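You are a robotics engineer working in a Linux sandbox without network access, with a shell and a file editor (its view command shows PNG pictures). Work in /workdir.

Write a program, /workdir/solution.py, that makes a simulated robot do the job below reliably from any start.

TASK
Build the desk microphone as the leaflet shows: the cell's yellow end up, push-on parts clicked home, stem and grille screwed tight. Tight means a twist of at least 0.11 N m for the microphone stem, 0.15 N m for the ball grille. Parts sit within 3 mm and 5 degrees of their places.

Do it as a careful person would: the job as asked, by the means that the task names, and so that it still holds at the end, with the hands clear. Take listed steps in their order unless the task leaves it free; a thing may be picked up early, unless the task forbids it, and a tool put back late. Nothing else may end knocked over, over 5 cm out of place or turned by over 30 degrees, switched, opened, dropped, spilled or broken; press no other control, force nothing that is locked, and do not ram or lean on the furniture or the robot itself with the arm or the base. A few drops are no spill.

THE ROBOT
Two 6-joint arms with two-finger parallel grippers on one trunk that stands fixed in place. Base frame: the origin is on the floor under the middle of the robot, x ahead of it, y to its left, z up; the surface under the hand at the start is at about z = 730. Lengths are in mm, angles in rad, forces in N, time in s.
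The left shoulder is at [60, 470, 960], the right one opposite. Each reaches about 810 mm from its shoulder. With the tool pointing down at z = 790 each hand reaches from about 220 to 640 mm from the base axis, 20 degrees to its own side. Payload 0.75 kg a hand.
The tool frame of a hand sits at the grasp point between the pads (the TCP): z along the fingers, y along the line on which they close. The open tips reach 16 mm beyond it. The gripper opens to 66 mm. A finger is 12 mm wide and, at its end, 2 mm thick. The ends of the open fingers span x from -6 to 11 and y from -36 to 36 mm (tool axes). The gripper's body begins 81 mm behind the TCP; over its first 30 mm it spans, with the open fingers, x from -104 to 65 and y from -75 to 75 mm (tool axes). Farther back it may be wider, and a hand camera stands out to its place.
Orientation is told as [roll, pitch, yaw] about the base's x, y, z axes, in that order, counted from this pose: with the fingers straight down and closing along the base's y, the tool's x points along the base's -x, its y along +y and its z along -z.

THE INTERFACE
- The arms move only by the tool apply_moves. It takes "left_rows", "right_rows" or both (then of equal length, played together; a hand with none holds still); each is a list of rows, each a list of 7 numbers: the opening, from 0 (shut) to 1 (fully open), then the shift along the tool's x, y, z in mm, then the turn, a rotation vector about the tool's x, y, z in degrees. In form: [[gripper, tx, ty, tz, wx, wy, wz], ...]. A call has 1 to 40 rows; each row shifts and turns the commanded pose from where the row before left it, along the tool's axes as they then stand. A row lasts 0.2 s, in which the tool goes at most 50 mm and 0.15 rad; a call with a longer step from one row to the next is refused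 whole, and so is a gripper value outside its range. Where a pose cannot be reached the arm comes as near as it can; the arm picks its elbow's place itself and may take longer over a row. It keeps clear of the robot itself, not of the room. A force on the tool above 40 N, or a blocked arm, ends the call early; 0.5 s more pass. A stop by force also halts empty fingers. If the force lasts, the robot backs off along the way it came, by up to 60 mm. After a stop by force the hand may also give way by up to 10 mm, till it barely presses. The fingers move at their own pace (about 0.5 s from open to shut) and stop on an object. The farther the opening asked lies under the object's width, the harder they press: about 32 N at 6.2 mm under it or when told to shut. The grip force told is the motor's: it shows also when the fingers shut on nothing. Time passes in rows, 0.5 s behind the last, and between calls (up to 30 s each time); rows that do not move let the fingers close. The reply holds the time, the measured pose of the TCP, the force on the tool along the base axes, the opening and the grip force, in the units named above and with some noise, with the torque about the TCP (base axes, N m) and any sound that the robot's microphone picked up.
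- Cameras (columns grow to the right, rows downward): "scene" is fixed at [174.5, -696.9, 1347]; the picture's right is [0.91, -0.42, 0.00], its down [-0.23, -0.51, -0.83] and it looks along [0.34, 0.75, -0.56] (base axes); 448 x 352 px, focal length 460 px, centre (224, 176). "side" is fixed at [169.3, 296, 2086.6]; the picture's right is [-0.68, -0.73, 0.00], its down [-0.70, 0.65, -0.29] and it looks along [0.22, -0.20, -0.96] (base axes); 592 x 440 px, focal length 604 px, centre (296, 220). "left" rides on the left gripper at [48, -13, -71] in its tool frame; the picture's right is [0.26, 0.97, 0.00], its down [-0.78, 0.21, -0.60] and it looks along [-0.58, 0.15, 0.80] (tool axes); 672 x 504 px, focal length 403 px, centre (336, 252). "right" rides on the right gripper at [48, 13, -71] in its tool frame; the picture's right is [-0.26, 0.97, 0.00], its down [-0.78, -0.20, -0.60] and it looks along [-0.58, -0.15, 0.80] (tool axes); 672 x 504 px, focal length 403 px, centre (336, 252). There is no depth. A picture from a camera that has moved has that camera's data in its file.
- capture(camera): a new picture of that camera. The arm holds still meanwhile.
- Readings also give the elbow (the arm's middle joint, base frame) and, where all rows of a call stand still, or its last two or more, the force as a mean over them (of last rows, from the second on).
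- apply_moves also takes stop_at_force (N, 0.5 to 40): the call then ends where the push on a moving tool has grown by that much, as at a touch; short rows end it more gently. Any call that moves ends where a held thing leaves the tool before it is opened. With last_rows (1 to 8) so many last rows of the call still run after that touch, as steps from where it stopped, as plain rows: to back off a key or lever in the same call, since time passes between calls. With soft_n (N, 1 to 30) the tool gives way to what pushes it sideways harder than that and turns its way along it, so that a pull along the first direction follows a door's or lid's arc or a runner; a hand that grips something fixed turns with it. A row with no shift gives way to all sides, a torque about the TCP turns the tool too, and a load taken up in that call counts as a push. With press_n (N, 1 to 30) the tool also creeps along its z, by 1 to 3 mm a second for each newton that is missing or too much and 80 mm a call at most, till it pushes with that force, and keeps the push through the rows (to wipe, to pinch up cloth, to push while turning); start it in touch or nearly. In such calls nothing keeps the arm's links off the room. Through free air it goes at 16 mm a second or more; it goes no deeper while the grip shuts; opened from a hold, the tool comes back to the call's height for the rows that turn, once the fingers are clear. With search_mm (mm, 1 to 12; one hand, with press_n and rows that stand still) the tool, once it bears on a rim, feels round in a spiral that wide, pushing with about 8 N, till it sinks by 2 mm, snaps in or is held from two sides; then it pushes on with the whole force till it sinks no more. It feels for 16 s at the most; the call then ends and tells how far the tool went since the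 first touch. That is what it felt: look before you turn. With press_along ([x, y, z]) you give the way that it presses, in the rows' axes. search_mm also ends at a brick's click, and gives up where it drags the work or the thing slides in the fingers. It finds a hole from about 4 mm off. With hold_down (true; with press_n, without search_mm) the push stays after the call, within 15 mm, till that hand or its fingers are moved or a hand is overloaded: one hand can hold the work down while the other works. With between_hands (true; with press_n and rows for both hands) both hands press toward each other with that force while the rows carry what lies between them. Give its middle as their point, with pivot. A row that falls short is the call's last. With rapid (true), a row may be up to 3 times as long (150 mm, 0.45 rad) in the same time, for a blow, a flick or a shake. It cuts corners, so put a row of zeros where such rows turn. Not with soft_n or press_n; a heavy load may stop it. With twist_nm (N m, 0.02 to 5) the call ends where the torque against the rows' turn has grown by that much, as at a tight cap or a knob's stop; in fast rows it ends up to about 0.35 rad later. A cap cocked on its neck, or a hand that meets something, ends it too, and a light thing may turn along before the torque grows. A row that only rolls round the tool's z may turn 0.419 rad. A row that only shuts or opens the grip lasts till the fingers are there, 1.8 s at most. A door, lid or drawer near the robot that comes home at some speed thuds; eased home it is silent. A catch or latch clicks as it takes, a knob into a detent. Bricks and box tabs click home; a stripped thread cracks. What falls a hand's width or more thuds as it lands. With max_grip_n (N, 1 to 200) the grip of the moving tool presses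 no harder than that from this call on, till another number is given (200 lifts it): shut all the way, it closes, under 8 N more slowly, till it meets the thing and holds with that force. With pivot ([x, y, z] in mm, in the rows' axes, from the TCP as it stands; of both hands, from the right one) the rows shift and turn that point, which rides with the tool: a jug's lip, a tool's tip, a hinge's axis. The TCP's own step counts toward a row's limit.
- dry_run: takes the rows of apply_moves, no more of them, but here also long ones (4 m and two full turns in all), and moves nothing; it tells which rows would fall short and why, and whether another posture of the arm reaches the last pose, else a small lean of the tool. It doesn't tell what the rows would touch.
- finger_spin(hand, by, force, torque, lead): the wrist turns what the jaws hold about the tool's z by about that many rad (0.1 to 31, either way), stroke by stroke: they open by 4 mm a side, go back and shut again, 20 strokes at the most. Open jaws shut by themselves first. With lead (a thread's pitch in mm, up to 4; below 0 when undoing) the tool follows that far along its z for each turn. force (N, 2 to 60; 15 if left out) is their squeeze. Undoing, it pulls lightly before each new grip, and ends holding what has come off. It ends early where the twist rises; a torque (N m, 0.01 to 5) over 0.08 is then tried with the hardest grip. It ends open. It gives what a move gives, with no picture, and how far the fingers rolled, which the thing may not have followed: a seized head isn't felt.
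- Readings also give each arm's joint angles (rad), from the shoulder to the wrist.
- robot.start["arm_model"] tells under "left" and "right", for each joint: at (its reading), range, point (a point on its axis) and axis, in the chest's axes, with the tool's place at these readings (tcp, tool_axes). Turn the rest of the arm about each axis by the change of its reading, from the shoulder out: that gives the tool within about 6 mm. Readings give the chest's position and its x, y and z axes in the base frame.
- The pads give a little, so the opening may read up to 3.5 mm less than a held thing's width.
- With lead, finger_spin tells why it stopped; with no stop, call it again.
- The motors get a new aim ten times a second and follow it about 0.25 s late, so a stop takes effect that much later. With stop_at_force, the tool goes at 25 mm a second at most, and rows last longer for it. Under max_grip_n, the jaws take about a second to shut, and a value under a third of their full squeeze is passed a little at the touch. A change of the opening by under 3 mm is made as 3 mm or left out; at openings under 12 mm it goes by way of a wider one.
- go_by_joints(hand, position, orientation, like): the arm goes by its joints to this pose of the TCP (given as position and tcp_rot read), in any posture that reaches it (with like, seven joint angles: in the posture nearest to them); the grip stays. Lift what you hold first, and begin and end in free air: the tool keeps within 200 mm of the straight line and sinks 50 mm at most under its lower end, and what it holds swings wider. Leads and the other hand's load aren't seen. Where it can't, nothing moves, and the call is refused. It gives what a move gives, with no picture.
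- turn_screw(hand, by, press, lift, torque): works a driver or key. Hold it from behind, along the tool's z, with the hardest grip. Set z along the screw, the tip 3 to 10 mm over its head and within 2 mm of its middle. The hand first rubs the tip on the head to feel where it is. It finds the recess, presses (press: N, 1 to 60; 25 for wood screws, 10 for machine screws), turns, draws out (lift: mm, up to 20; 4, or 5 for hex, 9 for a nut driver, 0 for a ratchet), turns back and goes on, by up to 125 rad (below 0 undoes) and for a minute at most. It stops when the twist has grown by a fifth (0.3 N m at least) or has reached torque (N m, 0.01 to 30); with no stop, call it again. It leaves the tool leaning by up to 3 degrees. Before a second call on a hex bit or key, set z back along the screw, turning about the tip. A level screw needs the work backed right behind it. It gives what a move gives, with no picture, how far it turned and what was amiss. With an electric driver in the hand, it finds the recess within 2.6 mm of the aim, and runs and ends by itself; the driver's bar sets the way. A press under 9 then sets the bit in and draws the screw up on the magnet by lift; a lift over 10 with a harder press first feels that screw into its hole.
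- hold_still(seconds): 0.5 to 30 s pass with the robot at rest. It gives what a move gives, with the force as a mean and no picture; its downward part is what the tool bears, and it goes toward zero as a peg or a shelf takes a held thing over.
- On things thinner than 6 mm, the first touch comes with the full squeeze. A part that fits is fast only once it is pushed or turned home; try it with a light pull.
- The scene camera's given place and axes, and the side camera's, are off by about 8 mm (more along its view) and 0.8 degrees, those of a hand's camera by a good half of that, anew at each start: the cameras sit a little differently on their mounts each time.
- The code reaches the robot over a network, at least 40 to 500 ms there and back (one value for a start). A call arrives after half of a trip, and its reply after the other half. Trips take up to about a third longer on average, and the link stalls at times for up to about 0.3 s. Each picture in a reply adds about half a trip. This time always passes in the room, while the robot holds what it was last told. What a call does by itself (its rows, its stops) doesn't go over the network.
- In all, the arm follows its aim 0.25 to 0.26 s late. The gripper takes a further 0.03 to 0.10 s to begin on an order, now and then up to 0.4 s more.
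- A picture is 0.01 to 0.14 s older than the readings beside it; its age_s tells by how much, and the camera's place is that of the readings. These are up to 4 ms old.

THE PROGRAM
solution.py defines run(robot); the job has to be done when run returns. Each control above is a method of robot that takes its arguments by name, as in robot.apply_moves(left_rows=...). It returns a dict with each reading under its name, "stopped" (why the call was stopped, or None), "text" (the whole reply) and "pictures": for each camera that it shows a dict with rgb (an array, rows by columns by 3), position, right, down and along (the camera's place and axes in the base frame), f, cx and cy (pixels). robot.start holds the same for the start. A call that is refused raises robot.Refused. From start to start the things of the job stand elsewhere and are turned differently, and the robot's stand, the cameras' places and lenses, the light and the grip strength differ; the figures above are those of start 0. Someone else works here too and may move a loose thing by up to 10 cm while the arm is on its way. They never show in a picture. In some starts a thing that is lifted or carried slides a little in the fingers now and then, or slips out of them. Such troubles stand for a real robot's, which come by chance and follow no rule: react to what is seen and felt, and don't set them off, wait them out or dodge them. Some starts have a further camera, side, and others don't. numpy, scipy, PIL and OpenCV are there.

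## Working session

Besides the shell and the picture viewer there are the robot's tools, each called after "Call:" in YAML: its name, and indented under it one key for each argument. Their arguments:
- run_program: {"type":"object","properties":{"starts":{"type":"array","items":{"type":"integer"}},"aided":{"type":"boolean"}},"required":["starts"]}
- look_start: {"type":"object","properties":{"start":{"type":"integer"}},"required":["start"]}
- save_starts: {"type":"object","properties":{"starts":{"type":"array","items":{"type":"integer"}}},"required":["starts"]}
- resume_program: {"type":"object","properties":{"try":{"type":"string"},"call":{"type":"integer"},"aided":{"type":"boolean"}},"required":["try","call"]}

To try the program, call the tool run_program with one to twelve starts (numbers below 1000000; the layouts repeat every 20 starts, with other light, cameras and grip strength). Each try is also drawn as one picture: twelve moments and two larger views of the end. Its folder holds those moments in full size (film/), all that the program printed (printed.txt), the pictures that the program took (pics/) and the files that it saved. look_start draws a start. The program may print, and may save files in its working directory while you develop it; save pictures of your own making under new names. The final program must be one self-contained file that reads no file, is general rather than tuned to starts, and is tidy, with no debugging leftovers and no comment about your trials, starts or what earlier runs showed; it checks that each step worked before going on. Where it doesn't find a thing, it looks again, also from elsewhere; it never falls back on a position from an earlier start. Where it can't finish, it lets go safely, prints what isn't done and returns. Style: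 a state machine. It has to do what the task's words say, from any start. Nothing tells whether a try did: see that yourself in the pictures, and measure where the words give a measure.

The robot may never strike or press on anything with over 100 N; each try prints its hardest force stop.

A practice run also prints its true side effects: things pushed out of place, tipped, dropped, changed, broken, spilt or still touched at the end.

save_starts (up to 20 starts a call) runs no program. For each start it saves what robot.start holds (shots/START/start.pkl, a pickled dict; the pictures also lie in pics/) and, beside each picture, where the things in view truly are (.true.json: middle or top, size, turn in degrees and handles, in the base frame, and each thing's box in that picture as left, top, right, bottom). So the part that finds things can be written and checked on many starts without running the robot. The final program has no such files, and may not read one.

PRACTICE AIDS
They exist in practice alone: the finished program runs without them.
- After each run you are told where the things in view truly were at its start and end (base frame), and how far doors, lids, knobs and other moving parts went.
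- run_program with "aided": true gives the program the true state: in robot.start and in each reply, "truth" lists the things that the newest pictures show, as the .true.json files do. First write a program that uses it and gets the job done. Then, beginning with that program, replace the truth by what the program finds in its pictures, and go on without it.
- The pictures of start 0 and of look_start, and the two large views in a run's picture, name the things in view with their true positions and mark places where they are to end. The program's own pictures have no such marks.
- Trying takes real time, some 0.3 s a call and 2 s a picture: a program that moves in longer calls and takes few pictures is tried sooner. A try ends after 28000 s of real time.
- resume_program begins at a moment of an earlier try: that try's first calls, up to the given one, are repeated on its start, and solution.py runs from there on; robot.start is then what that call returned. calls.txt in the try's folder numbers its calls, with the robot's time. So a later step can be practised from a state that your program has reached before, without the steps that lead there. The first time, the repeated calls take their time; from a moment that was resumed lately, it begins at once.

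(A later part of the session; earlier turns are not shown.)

```bash
cd /workdir; cat src/c_view.py src/e_shapes.py src/f_things.py src/g_search.py
```

```text
# ---------------------------------------------------------------- pictures

MAT_COLOUR, FAINT_EDGE = vec(98, 121, 141), 0.25
MATERIALS = {           # ranges of redness, blueness and brightness (see View.tones)
    "mat": ((-0.22, -0.16), (0.11, 0.17), (4.2, 5.4)),
    "wood": ((0.13, 0.22), (-0.35, -0.19), (4.5, 5.6)),
    "green": ((-1.4, -0.45), (-0.8, -0.25), (3.0, 5.6)),
    "blue": ((-0.5, -0.15), (0.25, 0.55), (3.0, 5.3)),
    "orange": ((0.28, 0.9), (-1.2, -0.25), (3.3, 5.5)),
    "yellow": ((0.0, 0.3), (-1.7, -0.47), (3.8, 5.6)),
    "brass": ((0.0, 0.4), (-1.4, -0.45), (3.4, 4.8)),
    "dark": ((-0.17, 0.12), (-0.25, 0.15), (2.0, 4.05)),
    "knurl": ((-0.15, 0.15), (-0.2, 0.15), (2.0, 4.25)),
    "slate": ((-0.05, 0.05), (-0.02, 0.09), (4.0, 4.75)),
    "white": ((-0.05, 0.06), (-0.05, 0.05), (4.8, 6.0)),
    "steel": ((-0.09, 0.1), (-0.14, 0.07), (4.2, 6.0)),
    "mesh": ((-0.04, 0.07), (-0.04, 0.07), (3.9, 5.4)),
}
TONE_RANGES, TONE_SLACK = np.float32(list(MATERIALS.values())), np.float32([0.035, 0.04, 0.15])
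MAT, WOOD, *PART_MATERIALS = range(len(MATERIALS))


def finger_corners(width, depth):
    """Corners of the +y finger's cross-section this far behind its end (tool axes)."""
    return np.array([[x, width / 2 + y, FINGER_END - depth]
                     for x in (8.06 + 0.206 * depth, -1.75 - 0.349 * depth)
                     for y in (0.096 * depth, 2.07 + 0.429 * depth)])


def sample(image, uv, border=cv2.BORDER_REPLICATE):
    """The image's values at pixel positions of any array shape."""
    flat = np.clip(uv, -1e4, 1e4).astype(np.float32).reshape(-1, 2)
    padded = np.vstack([flat, np.zeros((-len(flat) % 1024 or 1024, 2), np.float32)]).reshape(-1, 1024, 2)
    values = cv2.remap(image, padded, None, cv2.INTER_LINEAR, borderMode=border)
    return values.reshape(-1, *image.shape[2:])[:len(flat)].reshape(*uv.shape[:-1], *image.shape[2:])


class View:
    """A hand camera's picture and the arm posture that it was taken in."""

    def __init__(self, picture, chain, q, width, gain):
        self.rgb = np.ascontiguousarray(picture["rgb"], np.uint8)
        self.focal, self.centre = picture["f"], vec(picture["cx"], picture["cy"]) - 0.5
        self.q, self.width, self.gain, self.fields = q, width, gain, {}
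        self.place(chain)

    def place(self, chain):
        """Sets the camera's pose by these kinematics and masks the hand's own fingers."""
        self.side, self.eye, self.tool = chain.side, chain.eye(self.q), chain.tool(self.q)
        self.unhidden = np.full(self.rgb.shape[:2], 255, np.uint8)
        root = vec(29, self.width / 2 + 30, -46)
        corners = np.vstack([finger_corners(self.width, 0), finger_corners(self.width, 68), root])
        for mirror in (1, -1):
            self.cover(self.tool.p + corners * (1, mirror, 1) @ self.tool.R.T)

    def cover(self, points):
        """Masks the hull of these points."""
        outline = cv2.convexHull(self.project(points).round().astype(np.int32))
        self.unhidden = cv2.polylines(cv2.fillConvexPoly(self.unhidden.copy(), outline, 0), [outline], True, 0, 7)

    def from_tool(self):
        """This view with the tool's axes in place of the base's."""
        view = copy.copy(self)
        view.eye, view.tool = relative(self.tool, self.eye), Pose(np.zeros(3), np.eye(3))
        return view

    def project(self, points):
        local = (points - self.eye.p) @ self.eye.R
        return local[..., :2] / np.maximum(local[..., 2:], 1.0) * self.focal + self.centre

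    def rays(self, uv):
        local = (uv - self.centre) / self.focal
        return unit(np.concatenate([local, np.ones_like(local[..., :1])], -1)) @ self.eye.R.T

    def on_level(self, uv, z):
        """Where the rays through these pixels meet a level plane."""
        rays = self.rays(uv)
        return self.eye.p + rays * (z - self.eye.p[2]) / np.minimum(rays[..., 2:], -0.05)

    def shows(self, uv):
        return sample(self.unhidden, uv, cv2.BORDER_CONSTANT) == 255

    def edge_field(self, blur):
        """Each pixel's edge direction (as a doubled angle), scaled to 1 on the ridge of an edge."""
        if blur not in self.fields:
            smooth = cv2.GaussianBlur(np.sqrt(self.rgb + np.float32(20)), (0, 0), blur)
            gx, gy = (cv2.Sobel(smooth, -1, d, 1 - d, ksize=1) * blur for d in (1, 0))
            xx, yy, xy = (gx * gx).sum(-1), (gy * gy).sum(-1), (gx * gy).sum(-1)
            ridge = cv2.dilate(xx + yy, np.ones((int(4 * blur) | 1,) * 2)) + FAINT_EDGE ** 2
            self.fields[blur] = np.dstack([(xx - yy) / ridge, 2 * xy / ridge])
        return self.fields[blur]

    def tones(self):
        """Each pixel's redness, blueness and brightness, on log scales."""
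        r, g, b = np.log(cv2.GaussianBlur(self.rgb * self.gain, (0, 0), 0.8) + 12).transpose(2, 0, 1)
        return np.dstack([r - g, b - g, (r + g + b) / 3]).astype(np.float32)

    def likeness(self, uv, materials):
        """How well the picture's colours at these pixels suit these materials (0 to 1)."""
        tones, ranges = sample(self.tones, uv), TONE_RANGES[materials]
        beyond = (tones - np.clip(tones, ranges[..., 0], ranges[..., 1])) / TONE_SLACK
        return np.exp(-0.5 * np.einsum("...c,...c->...", beyond, beyond))


def white_balance(views):
    """The gain that gives the mat in one camera's pictures its known colour."""
    pixels = np.vstack([view.rgb[::6, ::6][view.unhidden[::6, ::6] > 0] for view in views]).astype(float)
    r, g, b = pixels.T
    bluish = (b > 1.2 * r) & (b < 1.9 * r) & (g > 50)
    if bluish.sum() < 1000:
        raise Trouble("the mat was not seen")
    return MAT_COLOUR / np.median(pixels[bluish], 0)


# ------------------------------------------------------------------ shapes

class Shape:
    """A solid of revolution about z.

    The outline runs from the bottom's middle outward, up and in again.  Each
    (radius, height, material) names the material of the strip that ends there.
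    """
    GRAIN, MARGIN = 0.25, 2.0

    def __init__(self, *outline):
        self.outline = np.array([point[:2] for point in outline], float)
        self.materials = np.array([list(MATERIALS).index(point[2]) for point in outline[1:]])
        self.normals = unit(np.diff(self.outline, axis=0)[:, ::-1] * (1, -1))
        self.radius, self.height = self.outline.max(0)
        self.section = np.zeros(self.cell(self.outline.max(0) + self.MARGIN)[::-1], np.uint8)
        cv2.fillPoly(self.section, [self.cell(self.outline)], 1)
        self.section = cv2.erode(self.section, np.ones((5, 5)))

    def cell(self, rz):
        return np.round((rz + (0, self.MARGIN)) / self.GRAIN).astype(np.int32)

    def width(self, height):
        return 2 * self.GRAIN * (np.flatnonzero(self.section[self.cell(vec(0, height))[1]]).max() + 2)

    def hides(self, points, eye):
        """Whether the solid lies between each point and the eye (all in the shape's axes)."""
        rays, middle = unit(eye - points), UP * self.height / 2
        along = np.sum((middle - points) * rays, -1)
        half = norm(vec(self.radius, self.height / 2)) ** 2 - norm(middle - points) ** 2 + along ** 2
        near = np.flatnonzero(half > 0)
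        ends = np.maximum(along[near, None] + np.sqrt(half[near, None]) * (-1, 1), 0)
        steps = ends[:, :1] + np.diff(ends) * np.linspace(0, 1, 40) ** 2
        probes = points[near, None] + rays[near, None] * steps[..., None]
        cells = self.cell(np.stack([norm(probes[..., :2]), probes[..., 2]], -1))
        cells = np.clip(cells, 0, np.array(self.section.shape[::-1]) - 1)
        hidden = np.zeros(len(points), bool)
        hidden[near] = self.section[cells[..., 1], cells[..., 0]].any(1)
        return hidden

    @functools.cache
    def skin(self, count):
        """Points spread evenly over the surface, with their normals and materials."""
        lengths = norm(np.diff(self.outline, axis=0))
        areas = np.pi * lengths * (self.outline[1:, 0] + self.outline[:-1, 0])
        where = np.interp((np.arange(count) + 0.5) / count, np.r_[0, np.cumsum(areas) / areas.sum()],
                          np.arange(len(self.outline)))
        strip, angle = where.astype(int), np.arange(count) * 2.39996
        rz = self.outline[strip] + np.diff(self.outline, axis=0)[strip] * (where - strip)[:, None]
        return revolve(rz, angle), revolve(self.normals[strip], angle), self.materials[strip]

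    def edges(self, eye, spacing):
        """Points on, and directions of, the creases and outlines that face an eye."""
        def facing(strip, rz, angle):
            return np.sum(revolve(self.normals[strip], angle) * (eye - revolve(rz, angle)), -1) > 0

        points, directions = [], []
        for i, (a, b) in enumerate(zip(self.outline, self.outline[1:])):
            j = (i + 1) % len(self.normals)
            angle = np.arange(0, 2 * np.pi, spacing / max(b[0], 0.1)) if b[0] else np.zeros(0)
            sharp = self.normals[i] @ self.normals[j] < 0.75 or self.materials[i] != self.materials[j]
            angle = angle[facing(i, b, angle) * 1 + facing(j, b, angle) == 1 if not sharp
                          else facing(i, b, angle) | facing(j, b, angle)]
            points.append(revolve(b, angle))
            directions.append(revolve(vec(1, 0), angle + np.pi / 2))
            out, up = self.normals[i]
            cosine = (a[0] - up * (eye[2] - a[1]) / out) / max(norm(eye[:2]), 1e-6) if out > 0 else 2
            if abs(cosine) < 1:
                count = int(norm(b - a) / spacing + 0.7)
                rz = a + (b - a) * (np.arange(count)[:, None] + 0.5) / max(count, 1)
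                for angle in bearing(eye) + np.arccos(cosine) * vec(1, -1):
                    points.append(revolve(rz, np.full(count, angle)))
                    directions.append(revolve(unit(b - a), np.full(count, angle)))
        return np.vstack(points), np.vstack(directions)


def revolve(rz, angle):
    r, z = rz[..., 0], rz[..., 1]
    return np.stack([r * np.cos(angle), r * np.sin(angle), z + 0 * angle], -1)


def ball(radius, middle, degrees, material):
    return [(radius * np.cos(a), middle + radius * np.sin(a), material) for a in np.radians(degrees)]


SHAPES = {
    "cap": Shape((0, 0), (4.2, 0, "dark"), (11, 0, "green"), (11, 13.1, "green"), (9.4, 16, "green"),
                 (0, 16, "green")),
    "knob": Shape((0, 0), (10.9, 0, "dark"), (10.3, 13.5, "knurl"), (9.3, 16.5, "knurl"), (8.5, 17, "knurl"),
                  (0, 17, "steel")),
    "stem": Shape((0, 0), (10.5, 0, "steel"), (10.5, 60, "steel"), (7.5, 60, "steel"), (7.5, 70.5, "steel"),
                  (6.2, 72, "steel"), (0, 72, "steel")),
    "barrel": Shape((0, 0), (7.7, 0, "dark"), (13.7, 0, "blue"), (15, 10, "blue"), (16, 60, "blue"),
                    (12.4, 60, "blue"), (12.4, 79, "steel"), (11, 80, "steel"), (9.4, 80, "steel"),
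                    (9.4, 86.1, "steel"), (8.7, 87, "steel"), (7.4, 87, "steel"), (0, 87, "dark")),
    "cell": Shape((0, 0), (7, 0, "steel"), (7, 36, "dark"), (7, 48.5, "yellow"), (0, 48.5, "yellow")),
    "ring": Shape((13, 0), (17.4, 0, "orange"), (17.4, 10, "orange"), (13, 10, "orange"), (13, 0, "orange")),
    "capsule": Shape((0, 0), (11.95, 0, "brass"), (11.95, 23.9, "brass"), (10.5, 27, "brass"),
                     (9.7, 27, "brass"), (8.9, 28.9, "dark"), (0, 28.9, "slate")),
    "grille": Shape((0, 0), (17, 0, "steel"), (17, 13.4, "steel"), *ball(24, 31.7, (-33, -18, -4), "mesh"),
                    (24.7, 30, "steel"), (24.7, 33.3, "steel"), *ball(24, 31.7, range(6, 91, 14), "mesh")),
    "base": Shape((0, 0), (70, 0, "dark"), (70, 13, "dark"), (67, 19, "slate"), (59.5, 24, "slate"),
                  (0, 24, "slate")),
    "stud": Shape((0, 0), (4.8, 0, "steel"), (4.8, 10, "steel"), (3.9, 11, "steel"), (3.9, 12, "white"),
                  (0, 12, "white")),
    "talk post": Shape((0, 0), (4, 0, "steel"), (4, 7, "steel"), (3, 8, "white"), (0, 8, "white")),
    "gain post": Shape((0, 1), (3, 1, "steel"), (3, 10, "steel"), (2, 11, "white"), (0, 11, "white")),
}


# ------------------------------------------------------------------ things

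POSTS = {"stud": vec(22, 0, 24), "talk post": vec(-24, -28, 24), "gain post": vec(-24, 28, 24)}


class Thing:
    """A part at a pose: the middle of its bottom, and its axes with z toward its top."""

    def __init__(self, name, pose):
        self.name, self.shape, self.pose = name, SHAPES[name], pose

    def point(self, height):
        return self.pose.p + self.pose.R[:, 2] * height

    @property
    def middle(self):
        return self.point(self.shape.height / 2)

    @property
    def pieces(self):
        p, R = self.pose
        posts = POSTS.items() if self.name == "base" else ()
        return [self] + [Thing(name, Pose(p + R @ place, R)) for name, place in posts]

    def move(self, pivot, motion):
        """Shifts by motion[:3] and turns by motion[3:] about the pivot."""
        R = turn(motion[3:])
        self.pose = Pose(pivot + motion[:3] + R @ (self.pose.p - pivot), R @ self.pose.R)


def pieces_of(things):
    return [piece for thing in things for piece in thing.pieces]


def in_sight(points, view, things):
    """Which points the view shows, with these things and the fingers in the way."""
    seen = view.shows(view.project(points))
    for piece in pieces_of(things):
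        p, R = piece.pose
        seen[seen] = ~piece.shape.hides((points[seen] - p) @ R, (view.eye.p - p) @ R)
    return seen


def edges_in_sight(things, view, others):
    """Points on the things' visible edges, and the edges' normals in the picture (doubled angle)."""
    points, directions = [], []
    for piece in pieces_of(things):
        p, R = piece.pose
        spacing = norm(view.eye.p - piece.middle) / view.focal * np.clip(piece.shape.radius / 3, 2, 8)
        local = piece.shape.edges((view.eye.p - p) @ R, spacing)
        points.append(p + local[0] @ R.T)
        directions.append(local[1] @ R.T)
    points, directions = np.vstack(points), np.vstack(directions)
    seen = in_sight(points, view, [*things, *others])
    du, dv = unit(view.project(points[seen] + directions[seen]) - view.project(points[seen])).T
    return points[seen], np.c_[dv * dv - du * du, -2 * du * dv]


def skin_of(things, count):
    """About `count` points on each piece: places, normals, materials, and weights that favour small patches."""
    skins = []
    for piece in pieces_of(things):
        points, normals, materials = piece.shape.skin(count if piece in things else count // 5)
        p, R = piece.pose
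        skins.append((p + points @ R.T, normals @ R.T, materials, np.bincount(materials)[materials] ** -0.5))
    return [np.concatenate(column) for column in zip(*skins)]


def skin_in_sight(things, view, others):
    points, normals, materials, weights = skin_of(things, 200)
    weights = weights * np.sum(normals * unit(view.eye.p - points), -1)
    seen = weights > 0
    seen[seen] = in_sight(points[seen], view, [*things, *others])
    return points[seen], materials[seen], weights[seen]


Match = namedtuple("Match", "edges colour count")       # shares of edges and colours met, edge points seen


def align(things, views, freedom, others=(), blurs=(4, 2, 1)):
    """Moves the things as one till their edges and colours meet those in the pictures.

    freedom: rows of likely motions, each a shift and a turn about the first thing's middle.
    """
    def local(points):
        return (points - pivot - (best @ freedom)[:3]) @ turn((best @ freedom)[3:])

    random, pivot, starts = np.random.default_rng(0), things[0].middle, [thing.pose for thing in things]
    best, spread = np.zeros(len(freedom)), np.eye(len(freedom))
    for blur in blurs:
        sights = [(view, *edges_in_sight(things, view, others), *skin_in_sight(things, view, others)) for view in views]
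        sights = [(view, local(rim), normals, local(skin), materials, weights)
                  for view, rim, normals, skin, materials, weights in sights if len(rim) and len(skin)]
        count, weight = sum(len(sight[1]) for sight in sights), sum(sight[5].sum() for sight in sights)
        if count < 15:
            return Match(0.0, 0.0, count)
        for _ in range(5):
            trials = np.vstack([best, random.multivariate_normal(best, spread, 50 * len(best))])
            motions = trials @ freedom
            turns = Rotation.from_rotvec(motions[:, 3:]).as_matrix().transpose(0, 2, 1)
            shifts, edges, colour = (pivot + motions[:, :3])[:, None], 0, 0
            for view, rim, normals, skin, materials, weights in sights:
                field = sample(view.edge_field(blur), view.project(rim @ turns + shifts))
                edges = edges + np.einsum("tnc,nc->t", field, normals) / count
                colour = colour + view.likeness(view.project(skin @ turns + shifts), materials) @ weights / weight
            merit = min(0.5 * count, 100) * (edges + 0.7 * colour) - 0.5 * norm(trials) ** 2
            order = np.argsort(-merit)[:8 * len(best)]
            best, match = trials[order[0]], Match(edges[order[0]], colour[order[0]], count)
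            spread = (trials[order] - best).T @ (trials[order] - best) / len(order)
        spread = spread * 4 + np.eye(len(best)) * 0.002
        for thing, start in zip(things, starts):
            thing.pose = start
            thing.move(pivot, best @ freedom)
    return match


# ------------------------------------------------------------------ search

TRUNK_FRONT, TRUNK_LEVELS = 175.0, (780.0, 800.0, 820.0, 842.0)
LEAST_MERIT = {"base": 0.25, "cap": 0.22, "knob": 0.2, "stem": 0.12, "barrel": 0.13,
               "cell": 0.22, "ring": 0.22, "capsule": 0.17, "grille": 0.12}
GRID_STEP = 4.0
GRID = np.stack(np.meshgrid(np.arange(160, 720, GRID_STEP), np.arange(-600, 600, GRID_STEP), indexing="ij"), -1)


def grid_cell(points):
    cells = np.round((points[..., :2] - GRID[0, 0]) / GRID_STEP).astype(int)
    return tuple(np.moveaxis(np.clip(cells, 0, np.array(GRID.shape[:2]) - 1), -1, 0))


def lifted(places, z):
    return np.concatenate([places[..., :2], np.broadcast_to(z, places.shape[:-1])[..., None]], -1)


def seen_as(materials, views, points):
    """For each view: whether it shows these points in the colour of one of the materials."""
    pixels = [view.project(points) for view in views]
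    return np.array([view.shows(uv) & (np.max([view.likeness(uv, m) for m in materials], 0) > 0.5)
                     for view, uv in zip(views, pixels)])


class Board:
    """What stays put: the mat's outline, the wooden fittings on it, the leaflet and the robot's trunk."""

    def __init__(self, views, leaflet):
        self.leaflet = leaflet
        bare = cv2.morphologyEx(seen_as([MAT], views, lifted(GRID, BOARD_Z)).any(0).astype(np.uint8),
                                cv2.MORPH_OPEN, np.ones((2, 2)), anchor=(0, 0))
        _, labels, areas, _ = cv2.connectedComponentsWithStats(cv2.dilate(bare, np.ones((5, 5))))
        mat = (bare > 0) & (labels == 1 + np.argmax(areas[1:, cv2.CC_STAT_AREA]))
        inside = cv2.fillConvexPoly(bare * 0, cv2.convexHull(cv2.findNonZero(mat.astype(np.uint8))), 1)
        self.inset = GRID_STEP * (cv2.distanceTransform(inside, cv2.DIST_L2, 5)
                                  - cv2.distanceTransform(1 - inside, cv2.DIST_L2, 5))
        places = GRID[(self.inset > 12) & ~mat & ~self.behind_leaflet(GRID, 15)]
        columns = lifted(places[:, None] + np.zeros((8, 1)), BOARD_Z + 4.0 * np.arange(8))
        solid = np.cumprod(~seen_as([MAT], views, columns).any(0), 1) > 0
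        votes = [seen_as(materials, views, columns[:, 1]).sum(0) for materials in ([WOOD], PART_MATERIALS)]
        wooden = votes[0] > votes[1]
        self.fittings = columns[wooden][solid[wooden]]
        sheet = np.stack(np.meshgrid(np.arange(-225, 226, 15) - leaflet[1], np.arange(0, 301, 15)), -1).reshape(-1, 2)
        trunk = list(itertools.product([TRUNK_FRONT], range(-600, 601, 15), TRUNK_LEVELS))
        self.points = np.vstack([self.fittings, sheet_points(leaflet[0], sheet), trunk])

    def behind_leaflet(self, points, margin):
        offset = points[..., :2] - self.leaflet
        return (offset[..., 0] > -margin) & (np.abs(offset[..., 1]) < LEAFLET_SIZE[0] / 2 + margin)

    def level(self, points):
        return np.where(self.inset[grid_cell(points)] > -2 * GRID_STEP, BOARD_Z, TABLE_Z)


def attitudes(name):
    """The ways a part can rest: its axes, and the height of its middle over the ground."""
    shape, lying = SHAPES[name], np.radians(76 if name == "grille" else 90)
    tilts = {"base": [0], "ring": [0], "cap": [0, lying, np.pi], "knob": [0, lying, np.pi],
             "capsule": [0, lying, np.pi]}.get(name, [0, lying])
    for tilt in tilts:
        lift = np.max((shape.outline - (0, shape.height / 2)) @ (np.sin(tilt), -np.cos(tilt)))
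        for yaw in np.radians(range(0, 360, 15)) if tilt == lying else [0]:
            yield rot_z(yaw) @ rot_y(tilt), lift


def resting_freedom(thing, shift, rise):
    """The likely errors in the pose of a thing that rests on something level."""
    freedom, axis = np.diag(vec(shift, shift, rise, 0, 0, shift / 30)), thing.pose.R[:, 2]
    if abs(axis[2]) < 0.5:
        freedom[3, 3:] = np.cross(UP, axis) * (0.1 if thing.name == "grille" else 0.01)
        return freedom[[0, 1, 2, 3, 5]]
    return freedom[[0, 1, 2, 5] if thing.name == "base" else [0, 1, 2]]


def merit(match):
    return match.edges * match.colour * match.count / (match.count + 30)


def prominence(shape, R, middles, views):
    """How well a shape's colours, and not those around it, show with its middle at each of these points."""
    points, normals, materials = shape.skin(70)
    weights, sums = np.bincount(materials)[materials] ** -0.5, np.zeros((2, 2, len(middles)))
    for view in views:
        near = np.flatnonzero((np.abs(view.project(middles) - view.centre) < view.centre + 40).all(-1))
        facing = unit(view.eye.p - middles[near]) @ R @ normals.T
        for tally, push, weight in zip(sums, (0, 6), (facing, 0.35 - np.abs(facing))):
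            place, point = np.nonzero(weight > 0)
            offsets = (points + normals * push - UP * shape.height / 2) @ R.T
            uv = view.project(middles[near[place]] + offsets[point])
            weight = weight[place, point] * weights[point] * view.shows(uv)
            tally += [np.bincount(near[place], w, len(middles))
                      for w in (weight * view.likeness(uv, materials[point]), weight)]
    inside, around = sums[:, 0] / (sums[:, 1] + vec(0.05, 0.002)[:, None] * weights.sum())
    return inside - 0.7 * around + 0.1 * (R[2, 2] > 0.9)


def candidates(name, views, grounds):
    """The distinct poses, at these points of the ground, in which the part stands out best."""
    shape, found, chosen = SHAPES[name], [], []
    coarse = grounds[(grounds[:, :2] % (2 * GRID_STEP) == 0).all(1)]
    for R, lift in attitudes(name):
        best = coarse[np.argsort(-prominence(shape, R, coarse + UP * lift, views))[:12]]
        middles = grounds[(np.abs(grounds[:, None] - best) <= GRID_STEP).all(2).any(1)] + UP * lift
        found += [(score, middle, R) for score, middle in zip(prominence(shape, R, middles, views), middles)
                  if score > 0.2]
    for _, middle, R in sorted(found, key=lambda entry: -entry[0]):
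        if all(norm(middle - other.middle) > shape.radius or R[:, 2] @ other.pose.R[:, 2] < 0.8 for other in chosen):
            chosen.append(Thing(name, Pose(middle - R[:, 2] * shape.height / 2, R)))
            yield chosen[-1]


def turn_to_match(things, views, pivot):
    """Turns the base, with what is fitted on it, about a point till its colours are met best."""
    def colour(yaw):
        for thing, start in zip(things, starts):
            thing.pose = start
            thing.move(pivot, vec(0, 0, 0, 0, 0, yaw))
        skins = [(view, *skin_in_sight(things, view, [])) for view in views]
        return sum(view.likeness(view.project(points), materials) @ weights
                   for view, points, materials, weights in skins) / (sum(skin[3].sum() for skin in skins) + 1e-6)

    starts = [thing.pose for thing in things]
    colour(max(np.radians(range(0, 360, 5)), key=colour))


def likely_grounds(name, views, board, others):
    """The points of the mat, the table or the base's top over which the part's colours show."""
    grounds, shape = lifted(GRID, board.level(GRID)), SHAPES[name]
    own = seen_as(set(shape.materials), views, grounds + UP * min(shape.radius, shape.height) * 0.8).sum(0)
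    shown = np.sum([view.shows(view.project(grounds)) for view in views], 0)
    likely = cv2.dilate((3 * own > shown).astype(np.uint8), np.ones((9, 9) if name == "ring" else (3, 3))) > 0
    likely &= ~board.behind_leaflet(GRID, 0) & (board.inset > -130) & (GRID[..., 0] > GRID[board.inset > 0, 0].min())
    for base in (other for other in others if other.name == "base"):
        gap = norm(GRID - base.pose.p[:2]) - base.shape.radius
        grounds[gap < -7, 2] = base.point(base.shape.height)[2]
        likely = (gap < -7) | likely & (gap > 7)
    return grounds[likely]


def without(things, views):
    """Copies of the views in which these things are masked."""
    views = [copy.copy(view) for view in views]
    for view, thing in itertools.product(views, things):
        if (thing.middle - view.eye.p) @ view.eye.R[:, 2] > thing.shape.height + thing.shape.radius:
            view.cover(skin_of([thing], 200)[0])
    return views


def search(name, views, board, others, guess=None, reach=np.inf, rigour=1.0):
    """Looks for a resting part, within reach of where it is guessed to be; None if nothing matches."""
    def rate(thing, shift, blurs):
        match = align([thing], views, resting_freedom(thing, shift, 2), others, blurs)
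        return merit(match) * (1 + 0.15 * thing.pose.R[2, 2])

    unexplained = without(others, views)
    grounds = likely_grounds(name, unexplained, board, others)
    if guess:
        grounds = grounds[norm((grounds - guess.middle)[:, :2]) < reach]
    low = grounds[:, 2] <= BOARD_Z
    things = [*itertools.islice(candidates(name, unexplained, grounds[low]), 6),
              *itertools.islice(candidates(name, views, grounds[~low]), 2)]
    things += [Thing(name, guess.pose)] if guess else []
    things = sorted(things, key=lambda thing: -rate(thing, 3, (3, 1.5)))[:2]
    if things and abs(things[0].pose.R[2, 2]) < 0.5:
        things.append(Thing(name, things[0].pose))
        things[-1].move(things[-1].middle, vec(0, 0, 0, 0, 0, np.pi))
    rating, best = max(((rate(thing, 1.5, (2, 1)), thing) for thing in things),
                       key=lambda entry: entry[0], default=(0, None))
    return best if rating > rigour * LEAST_MERIT[name] else None
```

```bash
cd /workdir; cat src/h_space.py src/i_plan.py; cat dev/mk.sh dev/sum.sh dev/trace.py dev/l2.py
```

```text
# -------------------------------------------------------------- free space

FOREARM_RADIUS = 45.0
PARK = (250, 420, 1020, 0, 0, -15)


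def left_or_mirrored(arm, x, y, z, roll, pitch, yaw):
    """The joints for a TCP pose given for the left arm, which the right one mirrors."""
    mirror = -arm.chain.sign
    return arm.chain.joints(vec(x, mirror * y, z), tool_axes(mirror * roll, pitch, mirror * yaw))


def segment_distance(points, a, b):
    share = np.sum((points - a) * (b - a), -1) / (norm(b - a) ** 2 + 1e-9)
    return norm(points - a - np.clip(share, 0, 1)[..., None] * (b - a))


def hand_corners(opening):
    """The corners of convex solids that enclose the fingers, the camera, the gripper's two parts and the wrist."""
    fingers = np.vstack([finger_corners(opening, depth) * (1, side, 1) for depth in (0, 97) for side in (1, -1)])
    boxes = (((28, 68), (-34, 34), (-95, -57)), ((-36, 32), (-76, 76), (-125, -81)),
             ((-104, -30), (-38, 38), (-145, -92)), ((-45, 45), (-45, 45), (-240, -125)))
    return [fingers, *(np.array(list(itertools.product(*box)), float) for box in boxes)]


def prism_corners(thing):
    ends = [revolve(vec(thing.shape.radius * 1.05, z), np.arange(8) * np.pi / 4) for z in (0, thing.shape.height)]
    return thing.pose.p + np.vstack(ends) @ thing.pose.R.T


def arm_points(arm, rolls=(0,)):
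    """Points on an arm's hand, at these further rolls of the wrist, and on its forearm."""
    (p, R), joints, _ = arm.chain.links(arm.q)
    hand = np.vstack([np.linspace(a, b, 4) for corners in hand_corners(arm.width)
                      for a, b in itertools.combinations(corners[ConvexHull(corners).vertices], 2)])
    forearm = np.linspace(joints[2], joints[3], 10)[:, None] + FOREARM_RADIUS * np.vstack([np.eye(3), -np.eye(3)])
    return np.vstack([*(p + hand @ (R @ rot_z(roll)).T for roll in rolls), *forearm])


def descent(point, R, height=40):
    """The poses at both ends of a way straight down onto a point."""
    return [Pose(point, R), Pose(point + UP * height, R)]


def strain(q):
    """How badly a posture lends itself to fine steering."""
    if not within_limits(q, 0.2) or q[2] < 0.7 or q[4] < 0.3:
        return np.inf
    return 6 * max(0, 1.2 - q[2]) ** 2 + 4 * max(0, 0.8 - q[4]) ** 2 + 0.15 * q[3] ** 2 + 0.03 * q[5] ** 2


class Space:
    """The room that an arm has among some points, at an opening of its fingers and with what they hold."""

    def __init__(self, chain, points, opening, held=None):
        self.chain, self.points = chain, points
        self.corners = hand_corners(opening) + ([prism_corners(held)] if held else [])
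        self.planes = [np.unique(ConvexHull(corners).equations.round(5), axis=0) for corners in self.corners]

    def clearance(self, q, skim=0.0):
        """The least gap; the fingers and what they hold may be nearer to the mat by `skim`."""
        (p, R), joints, _ = self.chain.links(q)
        local = (self.points - p) @ R
        local = local[norm(local + 70 * UP) < 240]
        gaps = [np.min(np.max(local @ planes[:, :3].T + planes[:, 3], 1), initial=99) for planes in self.planes]
        heights = [p[2] + np.min(corners @ R[2]) - BOARD_Z + allowance
                   for corners, allowance in zip(self.corners, (skim, 0, 0, 0, 0, skim))]
        return min(*gaps, *heights, segment_distance(self.points, joints[2], joints[3]).min() - FOREARM_RADIUS)

    def posture(self, poses, tip, yaws=range(0, 360, 15)):
        """The least cost of putting the tip at all these poses, turned by one yaw, and the first one's axes."""
        options = []
        for yaw in map(rot_z, np.radians(yaws)):
            postures = [self.chain.joints(p - yaw @ R @ tip, yaw @ R) for p, R in poses]
            options.append((max(map(strain, postures)), yaw @ poses[0].R, postures))
        best = (np.inf, poses[0].R)
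        for cost, axes, postures in sorted(options, key=lambda option: option[0]):
            if cost >= best[0]:
                break
            gap = min(self.clearance(q, 35) for q in postures)
            cost += 3 * max(0, 1 - gap / 25) ** 2 if gap > 3 else np.inf
            best = min(best, (cost, axes), key=lambda option: option[0])
        return best

    def raised(self, q, height):
        """The posture with the same tool axes higher up, drawn toward the shoulder if need be."""
        p, R = self.chain.tool(q)
        for pull in range(0, 200, 20):
            higher = self.chain.joints(p + UP * height + pull * unit(at_height(self.chain.shoulder - p, 0)), R)
            if within_limits(higher, 0.05) and higher[2] > min(q[2], 0.7) - 0.05 and norm(higher - q) < 1.5:
                return higher
        return q

    def route(self, start, end, park):
        """Joint stops of the shortest way, of a few raised ones, that keeps its distance."""
        def shortfall(stops):
            worst = 0.0
            for a, b in zip([start, *stops], stops):
                for q in np.linspace(a, b, int(np.abs(b - a) @ vec(22, 22, 16, 9, 9, 5)) + 2)[1:]:
                    p = self.chain.tool(q).p
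                    wanted = min(30, *(gap + norm(p - place) / 4 for gap, place in ends)) - 5
                    worst = max(worst, wanted - self.clearance(q))
                    if worst > least:
                        return worst
            return worst

        ends = [(self.clearance(q), self.chain.tool(q).p) for q in (start, end)]
        least, best = 12.0, None
        for via in ([], [park]):
            for up, down in sorted(itertools.product((0, 50, 110, 180), repeat=2), key=sum):
                stops = [self.raised(start, up)] * (up > 0) + via + [self.raised(end, down)] * (down > 0) + [end]
                lack = shortfall(stops)
                if lack <= 0:
                    return stops
                if lack < least:
                    least, best = lack, stops
        if best is None:
            raise Trouble(f"the {self.chain.side} arm has no clear way")
        return best


# ---------------------------------------------------------------- planning

# The parts in the leaflet's order.  Levels are those of a part's bottom over its carrier's: where
# it meets the carrier, where it rests once it is led in, and where it is home.  Grips are heights
# on the part, for taking it standing and lying; the finger ends go past them by `bite`.  `slants`
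# bound the hand's lean, in degrees, while it fits the part.
Part = namedtuple("Part", "carrier place meets rests home grips bite slants fixing")
PARTS = {
    "cap": Part("base", POSTS["talk post"][:2], 32.0, 26.0, 25.0, (9, 9), 5, (-52, 52), "click"),
    "knob": Part("base", POSTS["gain post"][:2], 35.3, 26.8, 25.5, (9, 9), 5, (-52, 52), "click"),
    "stem": Part("base", POSTS["stud"][:2], 36.0, 29.0, 24.0, (51, 52), 6, (-6, 6), "screw"),
    "barrel": Part("stem", (0, 0), 72.0, 65.0, 60.0, (69, 53), 5, (-6, 6), "click"),
    "cell": Part("barrel", (0, 0), 87.0, 58.0, 44.0, (37, 38), 4, (-52, 52), "drop"),
    "ring": Part("barrel", (0, 0), 94.0, 60.0, 60.0, (7, 7), 3.5, (-37, 37), "drop"),
    "capsule": Part("barrel", (0, 0), 94.0, 81.5, 81.0, (16, 15), 5, (-52, 52), "click"),
    "grille": Part("barrel", (0, 0), 109.5, 74.2, 70.0, (31.7, 31.7), 7, (-52, -10), "screw"),
}
BASE_RADIUS, FINGER_ROOM = SHAPES["base"].radius, 16.0
LEANS = (0, -15, -25, -35, 20)           # degrees of pitch; below 0 the camera's side is the lower one

Grasp = namedtuple("Grasp", "cost arm point R tip opening")
Place = namedtuple("Place", "cost kind point R")         # where the grip goes: "seat", "stand" or "lay"
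NOWHERE = Place(np.inf, None, None, None)


def cheapest(options, default=None):
    return min((option for option in options if option.cost < np.inf), key=lambda o: o.cost, default=default)


def slant(held):
    """How far, in degrees, the hand leans when the thing in it is upright."""
    return np.degrees(np.arctan2(held.pose.R[0, 2], -held.pose.R[2, 2]))


def righting(held, direction=UP):
    """Tool axes, of yaw zero, that point the held thing's top in a direction."""
    return swing(DOWNWARD @ held.pose.R[:, 2], direction) @ DOWNWARD


class World:
    """Where things are, and what follows from that for grasps, places and ways."""

    def __init__(self, arms, board):
        self.arms, self.board = arms, board
        self.things, self.fitted, self.berth, self.builder = {}, ["base"], None, None

    @property
    def assembly(self):
        return [self.things[name] for name in self.fitted]

    @property
    def stud(self):
        return self.things["base"].pieces[1].pose.p

    @property
    def lean(self):
        """How far, in degrees, the barrel with all that it carries stands from upright."""
        return np.degrees(norm(self.things["barrel"].pose.R[:2, 2])) if "barrel" in self.fitted else 0.0

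    def besides(self, *names):
        return [thing for name, thing in self.things.items() if name not in names]

    def partner(self, arm):
        return self.arms[1 - self.arms.index(arm)]

    def seat(self, name, level):
        """The pose of a part that is at this level over its place."""
        part = PARTS[name]
        return placed(self.things[part.carrier].pose, Pose(vec(*part.place, level), np.eye(3)))

    def mount(self, name):
        self.things[name] = Thing(name, self.seat(name, PARTS[name].home))
        self.fitted = self.fitted + [name] * (name not in self.fitted)

    def unmount(self, name):
        del self.things[name]
        self.fitted = self.fitted[:-1]

    def restack(self):
        """Puts all fitted parts exactly at their places on the base."""
        for name in self.fitted[1:]:
            self.mount(name)

    def shift_assembly(self, shift):
        for thing in self.assembly:
            thing.pose = Pose(thing.pose.p + at_height(shift, 0), thing.pose.R)

    def foreseen(self, name):
        """The world as it will be when this part's turn has come."""
        world = copy.copy(self)
        world.things = {key: Thing(key, thing.pose) for key, thing in self.things.items()}
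        world.shift_assembly(self.berth - self.stud)
        for earlier in itertools.takewhile(lambda other: other != name, PARTS):
            if earlier not in world.fitted:
                world.mount(earlier)
        return world

    def points(self, *without, axis=None):
        """Points on all obstacles, leaving out the named things and what lies about an upright axis."""
        clouds = [skin_of([thing], 400 if thing.name == "base" else 100)[0] for thing in self.besides(*without)]
        points = np.vstack([self.board.points, *clouds])
        return points if axis is None else points[norm((points - axis)[:, :2]) > 30]

    def space(self, arm, **leaving_out):
        points = np.vstack([self.points(**leaving_out), arm_points(self.partner(arm))])
        return Space(arm.chain, points, arm.width, arm.held)

    def reach(self, points, tip, opening, arms, leans=(*LEANS, -45), without=()):
        """The best way for an empty hand to put its tip at all these points, with the same axes."""
        obstacles, options = self.points(*without, axis=points[0]), []
        for arm, lean in itertools.product(arms, leans):
            poses = [pose for point in points for pose in descent(point, tool_axes(pitch=lean), 25)]
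            cost, R = Space(arm.chain, obstacles, opening).posture(poses, tip)
            radial = abs(unit(points[-1] - points[0]) @ unit(at_height(points[0] - arm.chain.shoulder, 0)))
            options.append(Grasp(cost + 0.4 * (lean / 35) ** 2 - radial, arm, points[0], R, tip, opening))
        if cheapest(options) is None:
            raise Trouble("the work is out of the hand's reach")
        return cheapest(options)

    def grasps(self, thing):
        """The ways to take a thing: for each arm and lean, the best yaw."""
        part, axis, points = PARTS[thing.name], thing.pose.R[:, 2], self.points(thing.name)
        lying = abs(axis[2]) < 0.5
        point = thing.point(part.grips[int(lying)])
        room = point[2] - prism_corners(thing)[:, 2].min()
        leans = (19, 28, 40, -40, 0) if lying else LEANS if axis[2] > 0 else (40, -40)
        for arm, lean, spare in itertools.product(self.arms, leans, (FINGER_ROOM, 9)):
            opening = min(2 * thing.shape.radius + spare, FULL_OPENING)
            space, angle = Space(arm.chain, points, opening), np.radians(lean)
            bite = min(part.bite, (room - 1.5 - 5 * abs(np.sin(angle))) / np.cos(angle))
            tip = vec(0.5 if part.fixing == "screw" and not lying else 3, 0, FINGER_END - bite)
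            for yaws in ([[np.degrees(bearing(axis * end))] for end in (1, -1)] if lying else [range(0, 360, 15)]):
                cost, R = space.posture(descent(point, tool_axes(pitch=lean)), tip, yaws)
                yield Grasp(cost + 0.4 * (lean / 35) ** 2 + 0.1 * (FINGER_ROOM - spare), arm, point, R, tip, opening)

    def plan(self, thing, kinds=("seat", "stand", "lay")):
        """The grasp that gets a thing furthest along, with the whole cost; None if there is none."""
        best, sequels = None, {}
        for grasp in sorted(self.grasps(thing), key=lambda grasp: grasp.cost):
            limit = best.cost if best else np.inf
            if grasp.cost >= limit:
                break
            held = Thing(thing.name, relative(Pose(grasp.point - grasp.R @ grasp.tip, grasp.R), thing.pose))
            place = self.destination(grasp.arm, held, grasp.tip, kinds, limit - grasp.cost, sequels)
            best = cheapest([grasp._replace(cost=grasp.cost + place.cost), *filter(None, [best])])
        return best

    def destination(self, arm, held, tip, kinds, limit=np.inf, sequels=None):
        """The best place for a thing held at `tip`: its seat, or a spot to take it from anew."""
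        name, part, shape = held.name, PARTS[held.name], held.shape
        grip, opening = (tip - held.pose.p) @ held.pose.R[:, 2], min(2 * shape.radius + FINGER_ROOM, FULL_OPENING)
        best, sequels = NOWHERE, {} if sequels is None else sequels
        if "seat" in kinds and part.slants[0] < slant(held) < part.slants[1]:
            point = self.seat(name, part.rests + grip).p
            space = Space(arm.chain, self.points(name, axis=point), opening)
            cost, R = space.posture(descent(point, righting(held), part.meets - part.rests + 10), tip)
            best = Place(cost, "seat", point, R)
        axis = DOWNWARD @ held.pose.R[:, 2]
        level = vec(np.copysign(0.97, axis[0]), 0, np.clip(axis[2], -0.26, 0.26) * (axis[2] < -0.7))
        for kind, penalty, direction, height in (("stand", 3, UP, grip), ("lay", 12, unit(level), shape.radius + 2)):
            if kind not in kinds or axis @ direction < 0.3 or min(best.cost, limit) < penalty:
                continue
            space = Space(arm.chain, self.points(name), opening)
            for nuisance, spot in self.spots(arm, held):
                if penalty + nuisance >= min(best.cost, limit):
                    break
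                poses = descent(spot + UP * height, righting(held, direction))
                if kind == "lay":
                    poses.append(Pose(poses[1].p, tool_axes(pitch=35, yaw=np.degrees(bearing(direction)))))
                cost, R = space.posture(poses, tip)
                cost += penalty + nuisance
                if kind == "stand" and cost < min(best.cost, limit):
                    if tuple(spot) not in sequels:
                        sequels[tuple(spot)] = self.foreseen(name).plan(Thing(name, Pose(spot, np.eye(3))), ["seat"])
                    cost += sequels[tuple(spot)].cost if sequels[tuple(spot)] else np.inf
                best = cheapest([best, Place(cost, kind, spot + UP * height, R)], NOWHERE)
        return best

    def spots(self, arm, thing):
        """Free places on the mat, well apart, with the nuisance of using each, least first."""
        places, base = GRID[::3, ::3][self.board.inset[::3, ::3] > 35], self.things["base"].pose.p[:2]
        gap = cKDTree(self.points(thing.name)[:, :2]).query(places)[0] - thing.shape.radius
        lane = segment_distance(places, base, base + (self.berth - self.stud)[:2]) - thing.shape.radius
        own, builder = (norm(places - one.chain.shoulder[:2]) for one in (arm, self.builder))
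        fitter = builder if PARTS[thing.name].slants[0] > -10 else np.minimum(own, builder)
        apart = norm(places - self.berth[:2])
        nuisance = (np.maximum(0, 80 - gap) / 40) ** 2 + np.abs(apart - 170) / 150 \
            + np.maximum(0, own - 520) / 150 + np.maximum(0, fitter - 480) / 50
        usable, chosen = (gap > 25) & (lane > BASE_RADIUS + 28) & (apart > 115), []
        for i in sorted(np.flatnonzero(usable), key=lambda i: nuisance[i]):
            if len(chosen) < 24 and all(norm(places[i] - spot[:2]) > 45 for _, spot in chosen):
                chosen.append((nuisance[i], at_height(places[i], BOARD_Z)))
        return chosen

    def in_lane(self, points, shifts):
        """For each shift of the base, whether it would come near any of these points."""
        base, points = self.things["base"].pose.p[:2], points[:, None, :2]
        near = segment_distance(points, base, base + shifts[:, :2]) < BASE_RADIUS + 20
        return (near & (np.sum((points - base) * shifts[:, :2], -1) > 0)).any(0)

    def choose_berth(self):
        """Where the stud is to be, so that the builder's hand can stand upright over it and the other can help."""
        self.builder = min(self.arms, key=lambda arm: sum(norm(self.things[name].middle - arm.chain.shoulder)
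                                                          for name in ("stem", "barrel")))
        centres = GRID[::2, ::2][(self.board.inset[::2, ::2] >= BASE_RADIUS) & (GRID[::2, ::2, 0] > TRUNK_FRONT + 85)]
        shifts = np.vstack([np.zeros(2), centres - self.things["base"].pose.p[:2]])
        studs = self.stud[:2] + shifts
        near, far = (norm(studs - arm.chain.shoulder[:2]) for arm in (self.builder, self.partner(self.builder)))
        shifts, studs, near, far = (values[(near < 525) & (far < 660)] for values in (shifts, studs, near, far))
        cost = np.maximum(0, near - 495) / 25 + np.maximum(0, far - 540) / 60 + norm(shifts) / 300
        cost += np.where(self.in_lane(self.board.fittings, shifts), np.inf, 0.5 * (norm(shifts) > 0))
        for thing in self.besides(*self.fitted):
            cost += 1.5 * self.in_lane(skin_of([thing], 60)[0], shifts)
            cost += np.clip((130 - norm(studs - thing.middle[:2])) / 60, 0, 0.5)
        if not np.isfinite(cost).any():
            raise Trouble("there is no place for the base within reach of both hands")
        self.berth = at_height(studs[np.argmin(cost)], self.stud[2])

    def blocker(self):
        """A loose part that is in the base's way, or could not be taken once the base is at its berth."""
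        for thing in sorted(self.besides(*self.fitted), key=lambda thing: list(PARTS).index(thing.name)):
            crowded = norm((thing.middle - self.berth)[:2]) < 160
            if (self.in_lane(skin_of([thing], 60)[0], (self.berth - self.stud)[None])[0]
                    or crowded and self.foreseen(thing.name).plan(thing) is None):
                return thing.name
        return None
#!/bin/bash
# usage: mk.sh [extra python line ...]
cd /workdir; cat src/*.py dev/wrap.py dev/trace.py > solution.py
for l in "$@"; do echo "$l" >> solution.py; done
python -m pyflakes solution.py 2>/dev/null | head; python -c "import ast;ast.parse(open('solution.py').read())"
#!/bin/bash
# usage: sum.sh RUNNUMBER : compact state list per start
for d in /workdir/runs/$1_start*; do echo "--- $(basename $d)"; python - "$d" <<'PY'
import sys,re
L=open(sys.argv[1]+'/dbg.txt').read().split('\n'); out=[]; last=None; ends={}
for l in L:
    m=re.match(r'\s*(\d+) == (\w+) ?(\w*) t=(\d+)',l)
    if m:
        c,st,n,t=m.groups()
        if st in('choose','carry','identify','calibrate'): continue
        if n!=last and st not in ('finish',): out.append(f'| {n}@{c}:'); last=n
        out.append(dict(fetch='F',set_down='D',offer='O',check='C',press='P',screw='S',straighten='ST',recover='R',survey='SV',drag='drag').get(st,st+f' t={t} n={c}'))
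    elif '!!' in l: out.append('['+l.split()[0]+' '+l.split('TROUBLE')[1].split('@')[0].strip()+']')
    elif 'heard' in l and 'thud' in l: out.append('{thud '+l.split()[0]+'}')
    elif 'Traceback' in l: out.append('CRASH')
    elif ' END ' in l:
        m=re.search(r'END (\w+) true \[([^\]]*)\] tilt (\d+)',l)
        if m: ends[m[1]]=([float(x) for x in m[2].split()],m[3])
print(' '.join(out))
if 'stem' in ends:
    s=ends['stem'][0]; Z=dict(cap=773,knob=774,stem=800,barrel=868,cell=893,ring=889,capsule=918,grille=922)
    print('   END',' '.join(f"{n}:z{ends[n][0][2]-Z[n]:+.0f}"+(f",xy{ends[n][0][0]-s[0]:+.0f}{ends[n][0][1]-s[1]:+.0f}" if n in('barrel','grille') else '')+(f",t{ends[n][1]}" if ends[n][1]!='0' else '') for n in Z if n in ends))
PY
done


import pickle, time, traceback, io, os
np.set_printoptions(suppress=True,linewidth=220,precision=1)
_G=globals()
class _P(pickle.Pickler):
    def persistent_id(s,o):
        if isinstance(o,type) and _G.get(o.__name__) is o: return ('g',o.__name__)
        if isinstance(o,Shape): return ('s',[k for k,v in SHAPES.items() if v is o][0])
        if type(o).__name__=='Log': return ('r',)
class _U(pickle.Unpickler):
    def persistent_load(s,i): return _G[i[1]] if i[0]=='g' else SHAPES[i[1]] if i[0]=='s' else s.robot
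def loadsnap(blob,robot=None):
    u=_U(io.BytesIO(blob)); u.robot=robot; return u.load()
class DBG: f=None; r=None; job=None; snaps={}; depth=0
def dbg(*a):
    if DBG.f: print(f'{DBG.r.n():4d}','  '*DBG.depth+' '.join(str(x) for x in a),file=DBG.f,flush=True)
def _tr(n):
    t=TR.get(n); return '' if not t else f"true {np.array(t['centre'])} tilt {t.get('tilt')} yaw {t.get('yaw')}"
def _th(t): return 'None' if t is None else f"{t.name} {t.middle} ax {np.array2string(t.pose.R[:,2],precision=3)}"
def _wrap(owner,name,show,before=None):
    f=owner[name] if isinstance(owner,dict) else getattr(owner,name)
    @functools.wraps(f)
    def g(*a,**k):
        t=time.process_time(); b=before(*a,**k) if before else None
        o=f(*a,**k); s=show(o,b,*a,**k); t=time.process_time()-t
        if s: dbg(s,f'({t:.1f}s)' if t>2 else '')
        return o
    if isinstance(owner,dict): owner[name]=g
    else: setattr(owner,name,g)
def _state(name):
    f=getattr(Job,name)
    @functools.wraps(f)
    def g(job):
        if not job.views:
            rd=job.link.readings; job.link.readings={k:v for k,v in rd.items() if k not in('pictures','truth')}
            b=io.BytesIO(); _P(b).dump(job); job.link.readings=rd; DBG.snaps.setdefault(DBG.r.n(),(name,b.getvalue()))
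        DBG.depth=0; dbg('==',name,job.name or '',f"t={job.link.readings['clock']:.0f}"); DBG.depth=1
        if STOP and STOP(name,job): return None
        try: return f(job)
        except Trouble as e:
            dbg('!! TROUBLE',e,'@',' < '.join(f'{x.name}' for x in traceback.extract_tb(e.__traceback__)[::-1] if x.name!='g')); raise
    setattr(Job,name,g)
STOP=None; RESUME=None
def _F(a): return f"F{a.reading('ft_force')} w{a.width}"
def _mm(m): return f'e{m.edges:.2f} c{m.colour:.2f} n{m.count} m{merit(m):.2f}'
def install():
    for n in 'calibrate survey identify choose drag fetch carry set_down offer press screw straighten check recover finish'.split():
        if hasattr(Job,n): _state(n)
    _wrap(Arm,'lower',lambda o,b,a,p,*r,**k:f'lower {a.side[0]} to {p} miss {a.pose.p-p} n{DBG.r.n()-b} trim {a.trim*1e3} {_F(a)}',lambda *a,**k:DBG.r.n())
    _wrap(Arm,'push',lambda o,b,a,p,m,*r,**k:f'push {a.side[0]} {m}N miss {a.pose.p-p} n{DBG.r.n()-b} clicks {a.link.clicks} {_F(a)}',lambda *a,**k:DBG.r.n())
    _wrap(Arm,'roll',lambda o,b,a,an,*r,**k:f"roll {an:.2f} Tz {a.reading('wrist_torque')[2]:.2f} lag {a.chain.sign*(a.aim-a.q)[5]*1e3:.0f} at {a.pose.p} {_F(a)} clicks {a.link.clicks}")
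    _wrap(Hands,'shut_on',lambda o,b,h,a,n,*r,**k:f"shut {a.side[0]} {n} at {a.pose.p} {_F(a)} grip {a.reading('grasp_force')}")
    _wrap(_G,'search',lambda o,b,n,*r,**k:f'search {_th(o) if o else n+" NONE"} {_mm(DBG.ms.get(id(o))) if o else max([merit(m) for m in DBG.ms.values()],default=0)} {_tr(n)}',lambda *a,**k:(setattr(DBG,'quiet',1),setattr(DBG,'ms',{})))
    def al(o,b,things,views,fr,*r,**k):
        DBG.ms[id(things[0])]=o; DBG.keep.append(things[0]); DBG.keep=DBG.keep[-30:]
        if any(x.name=='search' for x in traceback.extract_stack(limit=8)): return
        t=things[0]; hand=not views[0].tool.p.any(); d=''
        if hand and t.name in TR and DBG.job.arm: d=f"true {(np.array(TR[t.name]['centre'])-DBG.job.arm.chain.tool(views[-1].q).p)@DBG.job.arm.chain.tool(views[-1].q).R}"
        return f"align{'(hand)' if hand else ''} x{len(things)} {_th(t)} moved {t.middle-b} {_mm(o)} {d if hand else _tr(t.name)}"
    DBG.ms={}; DBG.keep=[]
    _wrap(_G,'align',al,lambda things,*a,**k:things[0].middle)
    _wrap(World,'choose_berth',lambda o,b,w:f'berth {w.berth} from {w.stud}')
    def pl(o,b,w,t,kinds=None):
        if w is DBG.job.world: return f'plan {t.name} '+(f'{o.arm.side} cost {o.cost:.1f} lean {np.degrees(np.arccos(min(1,-o.R[2,2]))):.0f} open {o.opening:.0f} q {np.array2string(o.arm.chain.joints(o.point-o.R@o.tip,o.R),precision=2)}' if o else 'NONE')
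    _wrap(World,'plan',pl)
    _wrap(World,'destination',lambda o,b,w,a,h,t,k,*r:None if r else f'dest {o.kind} {o.point} cost {o.cost:.1f} slant {slant(h):.0f}')
    _wrap(Space,'route',lambda o,b,*a:f'route {len(o)} stops' if len(o)>3 else None)
    _wrap(Link,'call',lambda o,b,l,c,**k:(f"{c} STOPPED {o['stopped']}" if o.get('stopped') else f"heard {o['heard']}" if o.get('heard') and o['heard']!='snap' else f"SHORT {o['text'][:200]}" if 'short' in o.get('text','') else None))
def run(robot):
    r=Log(robot); DBG.r=r; DBG.f=open('dbg.txt','w'); DBG.snaps={}; r.base=0; r.n=lambda: len(r.log)-1+r.base
    install()
    try:
        if RESUME:
            snaps=pickle.load(open(f'/workdir/runs/{RESUME[0]}/snaps.pkl','rb')); name,blob=snaps[RESUME[1]]; r.base=RESUME[1]
            DBG.snaps={k:v for k,v in snaps.items() if k<=RESUME[1]}
            job=DBG.job=loadsnap(blob,r); job.run(getattr(job,RESUME[2] if len(RESUME)>2 else name))
        else:
            job=DBG.job=Job(r); job.run(job.calibrate)
        if TR:
            for cam in ('left','scene'): r.capture(camera=cam)
            DBG.depth=0
            for n in ['base',*PARTS]: dbg('END',n,_tr(n))
    except Exception:
        dbg(traceback.format_exc()); raise
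    finally:
        r.save(); pickle.dump(DBG.snaps,open('snaps.pkl','wb'))
import os; os.environ["OMP_NUM_THREADS"]="1"; os.environ["OPENBLAS_NUM_THREADS"]="1"
exec(open('/workdir/dev/ld.py').read()); exec(open('/workdir/dev/trace.py').read().split("class DBG")[0])
exec(open('/workdir/dev/ov.py').read().replace('from old import *',''))
def snap(run,call):
    s=pickle.load(open(f'/workdir/runs/{run}/snaps.pkl','rb')); return loadsnap(s[call][1])
def runviews(run,job):
    vs=getviews(getlog(run),{a.side:a.chain for a in job.arms})
    for v in vs: v.gain=[a.gain for a in job.arms if a.side==v.side][0]
    return vs
```

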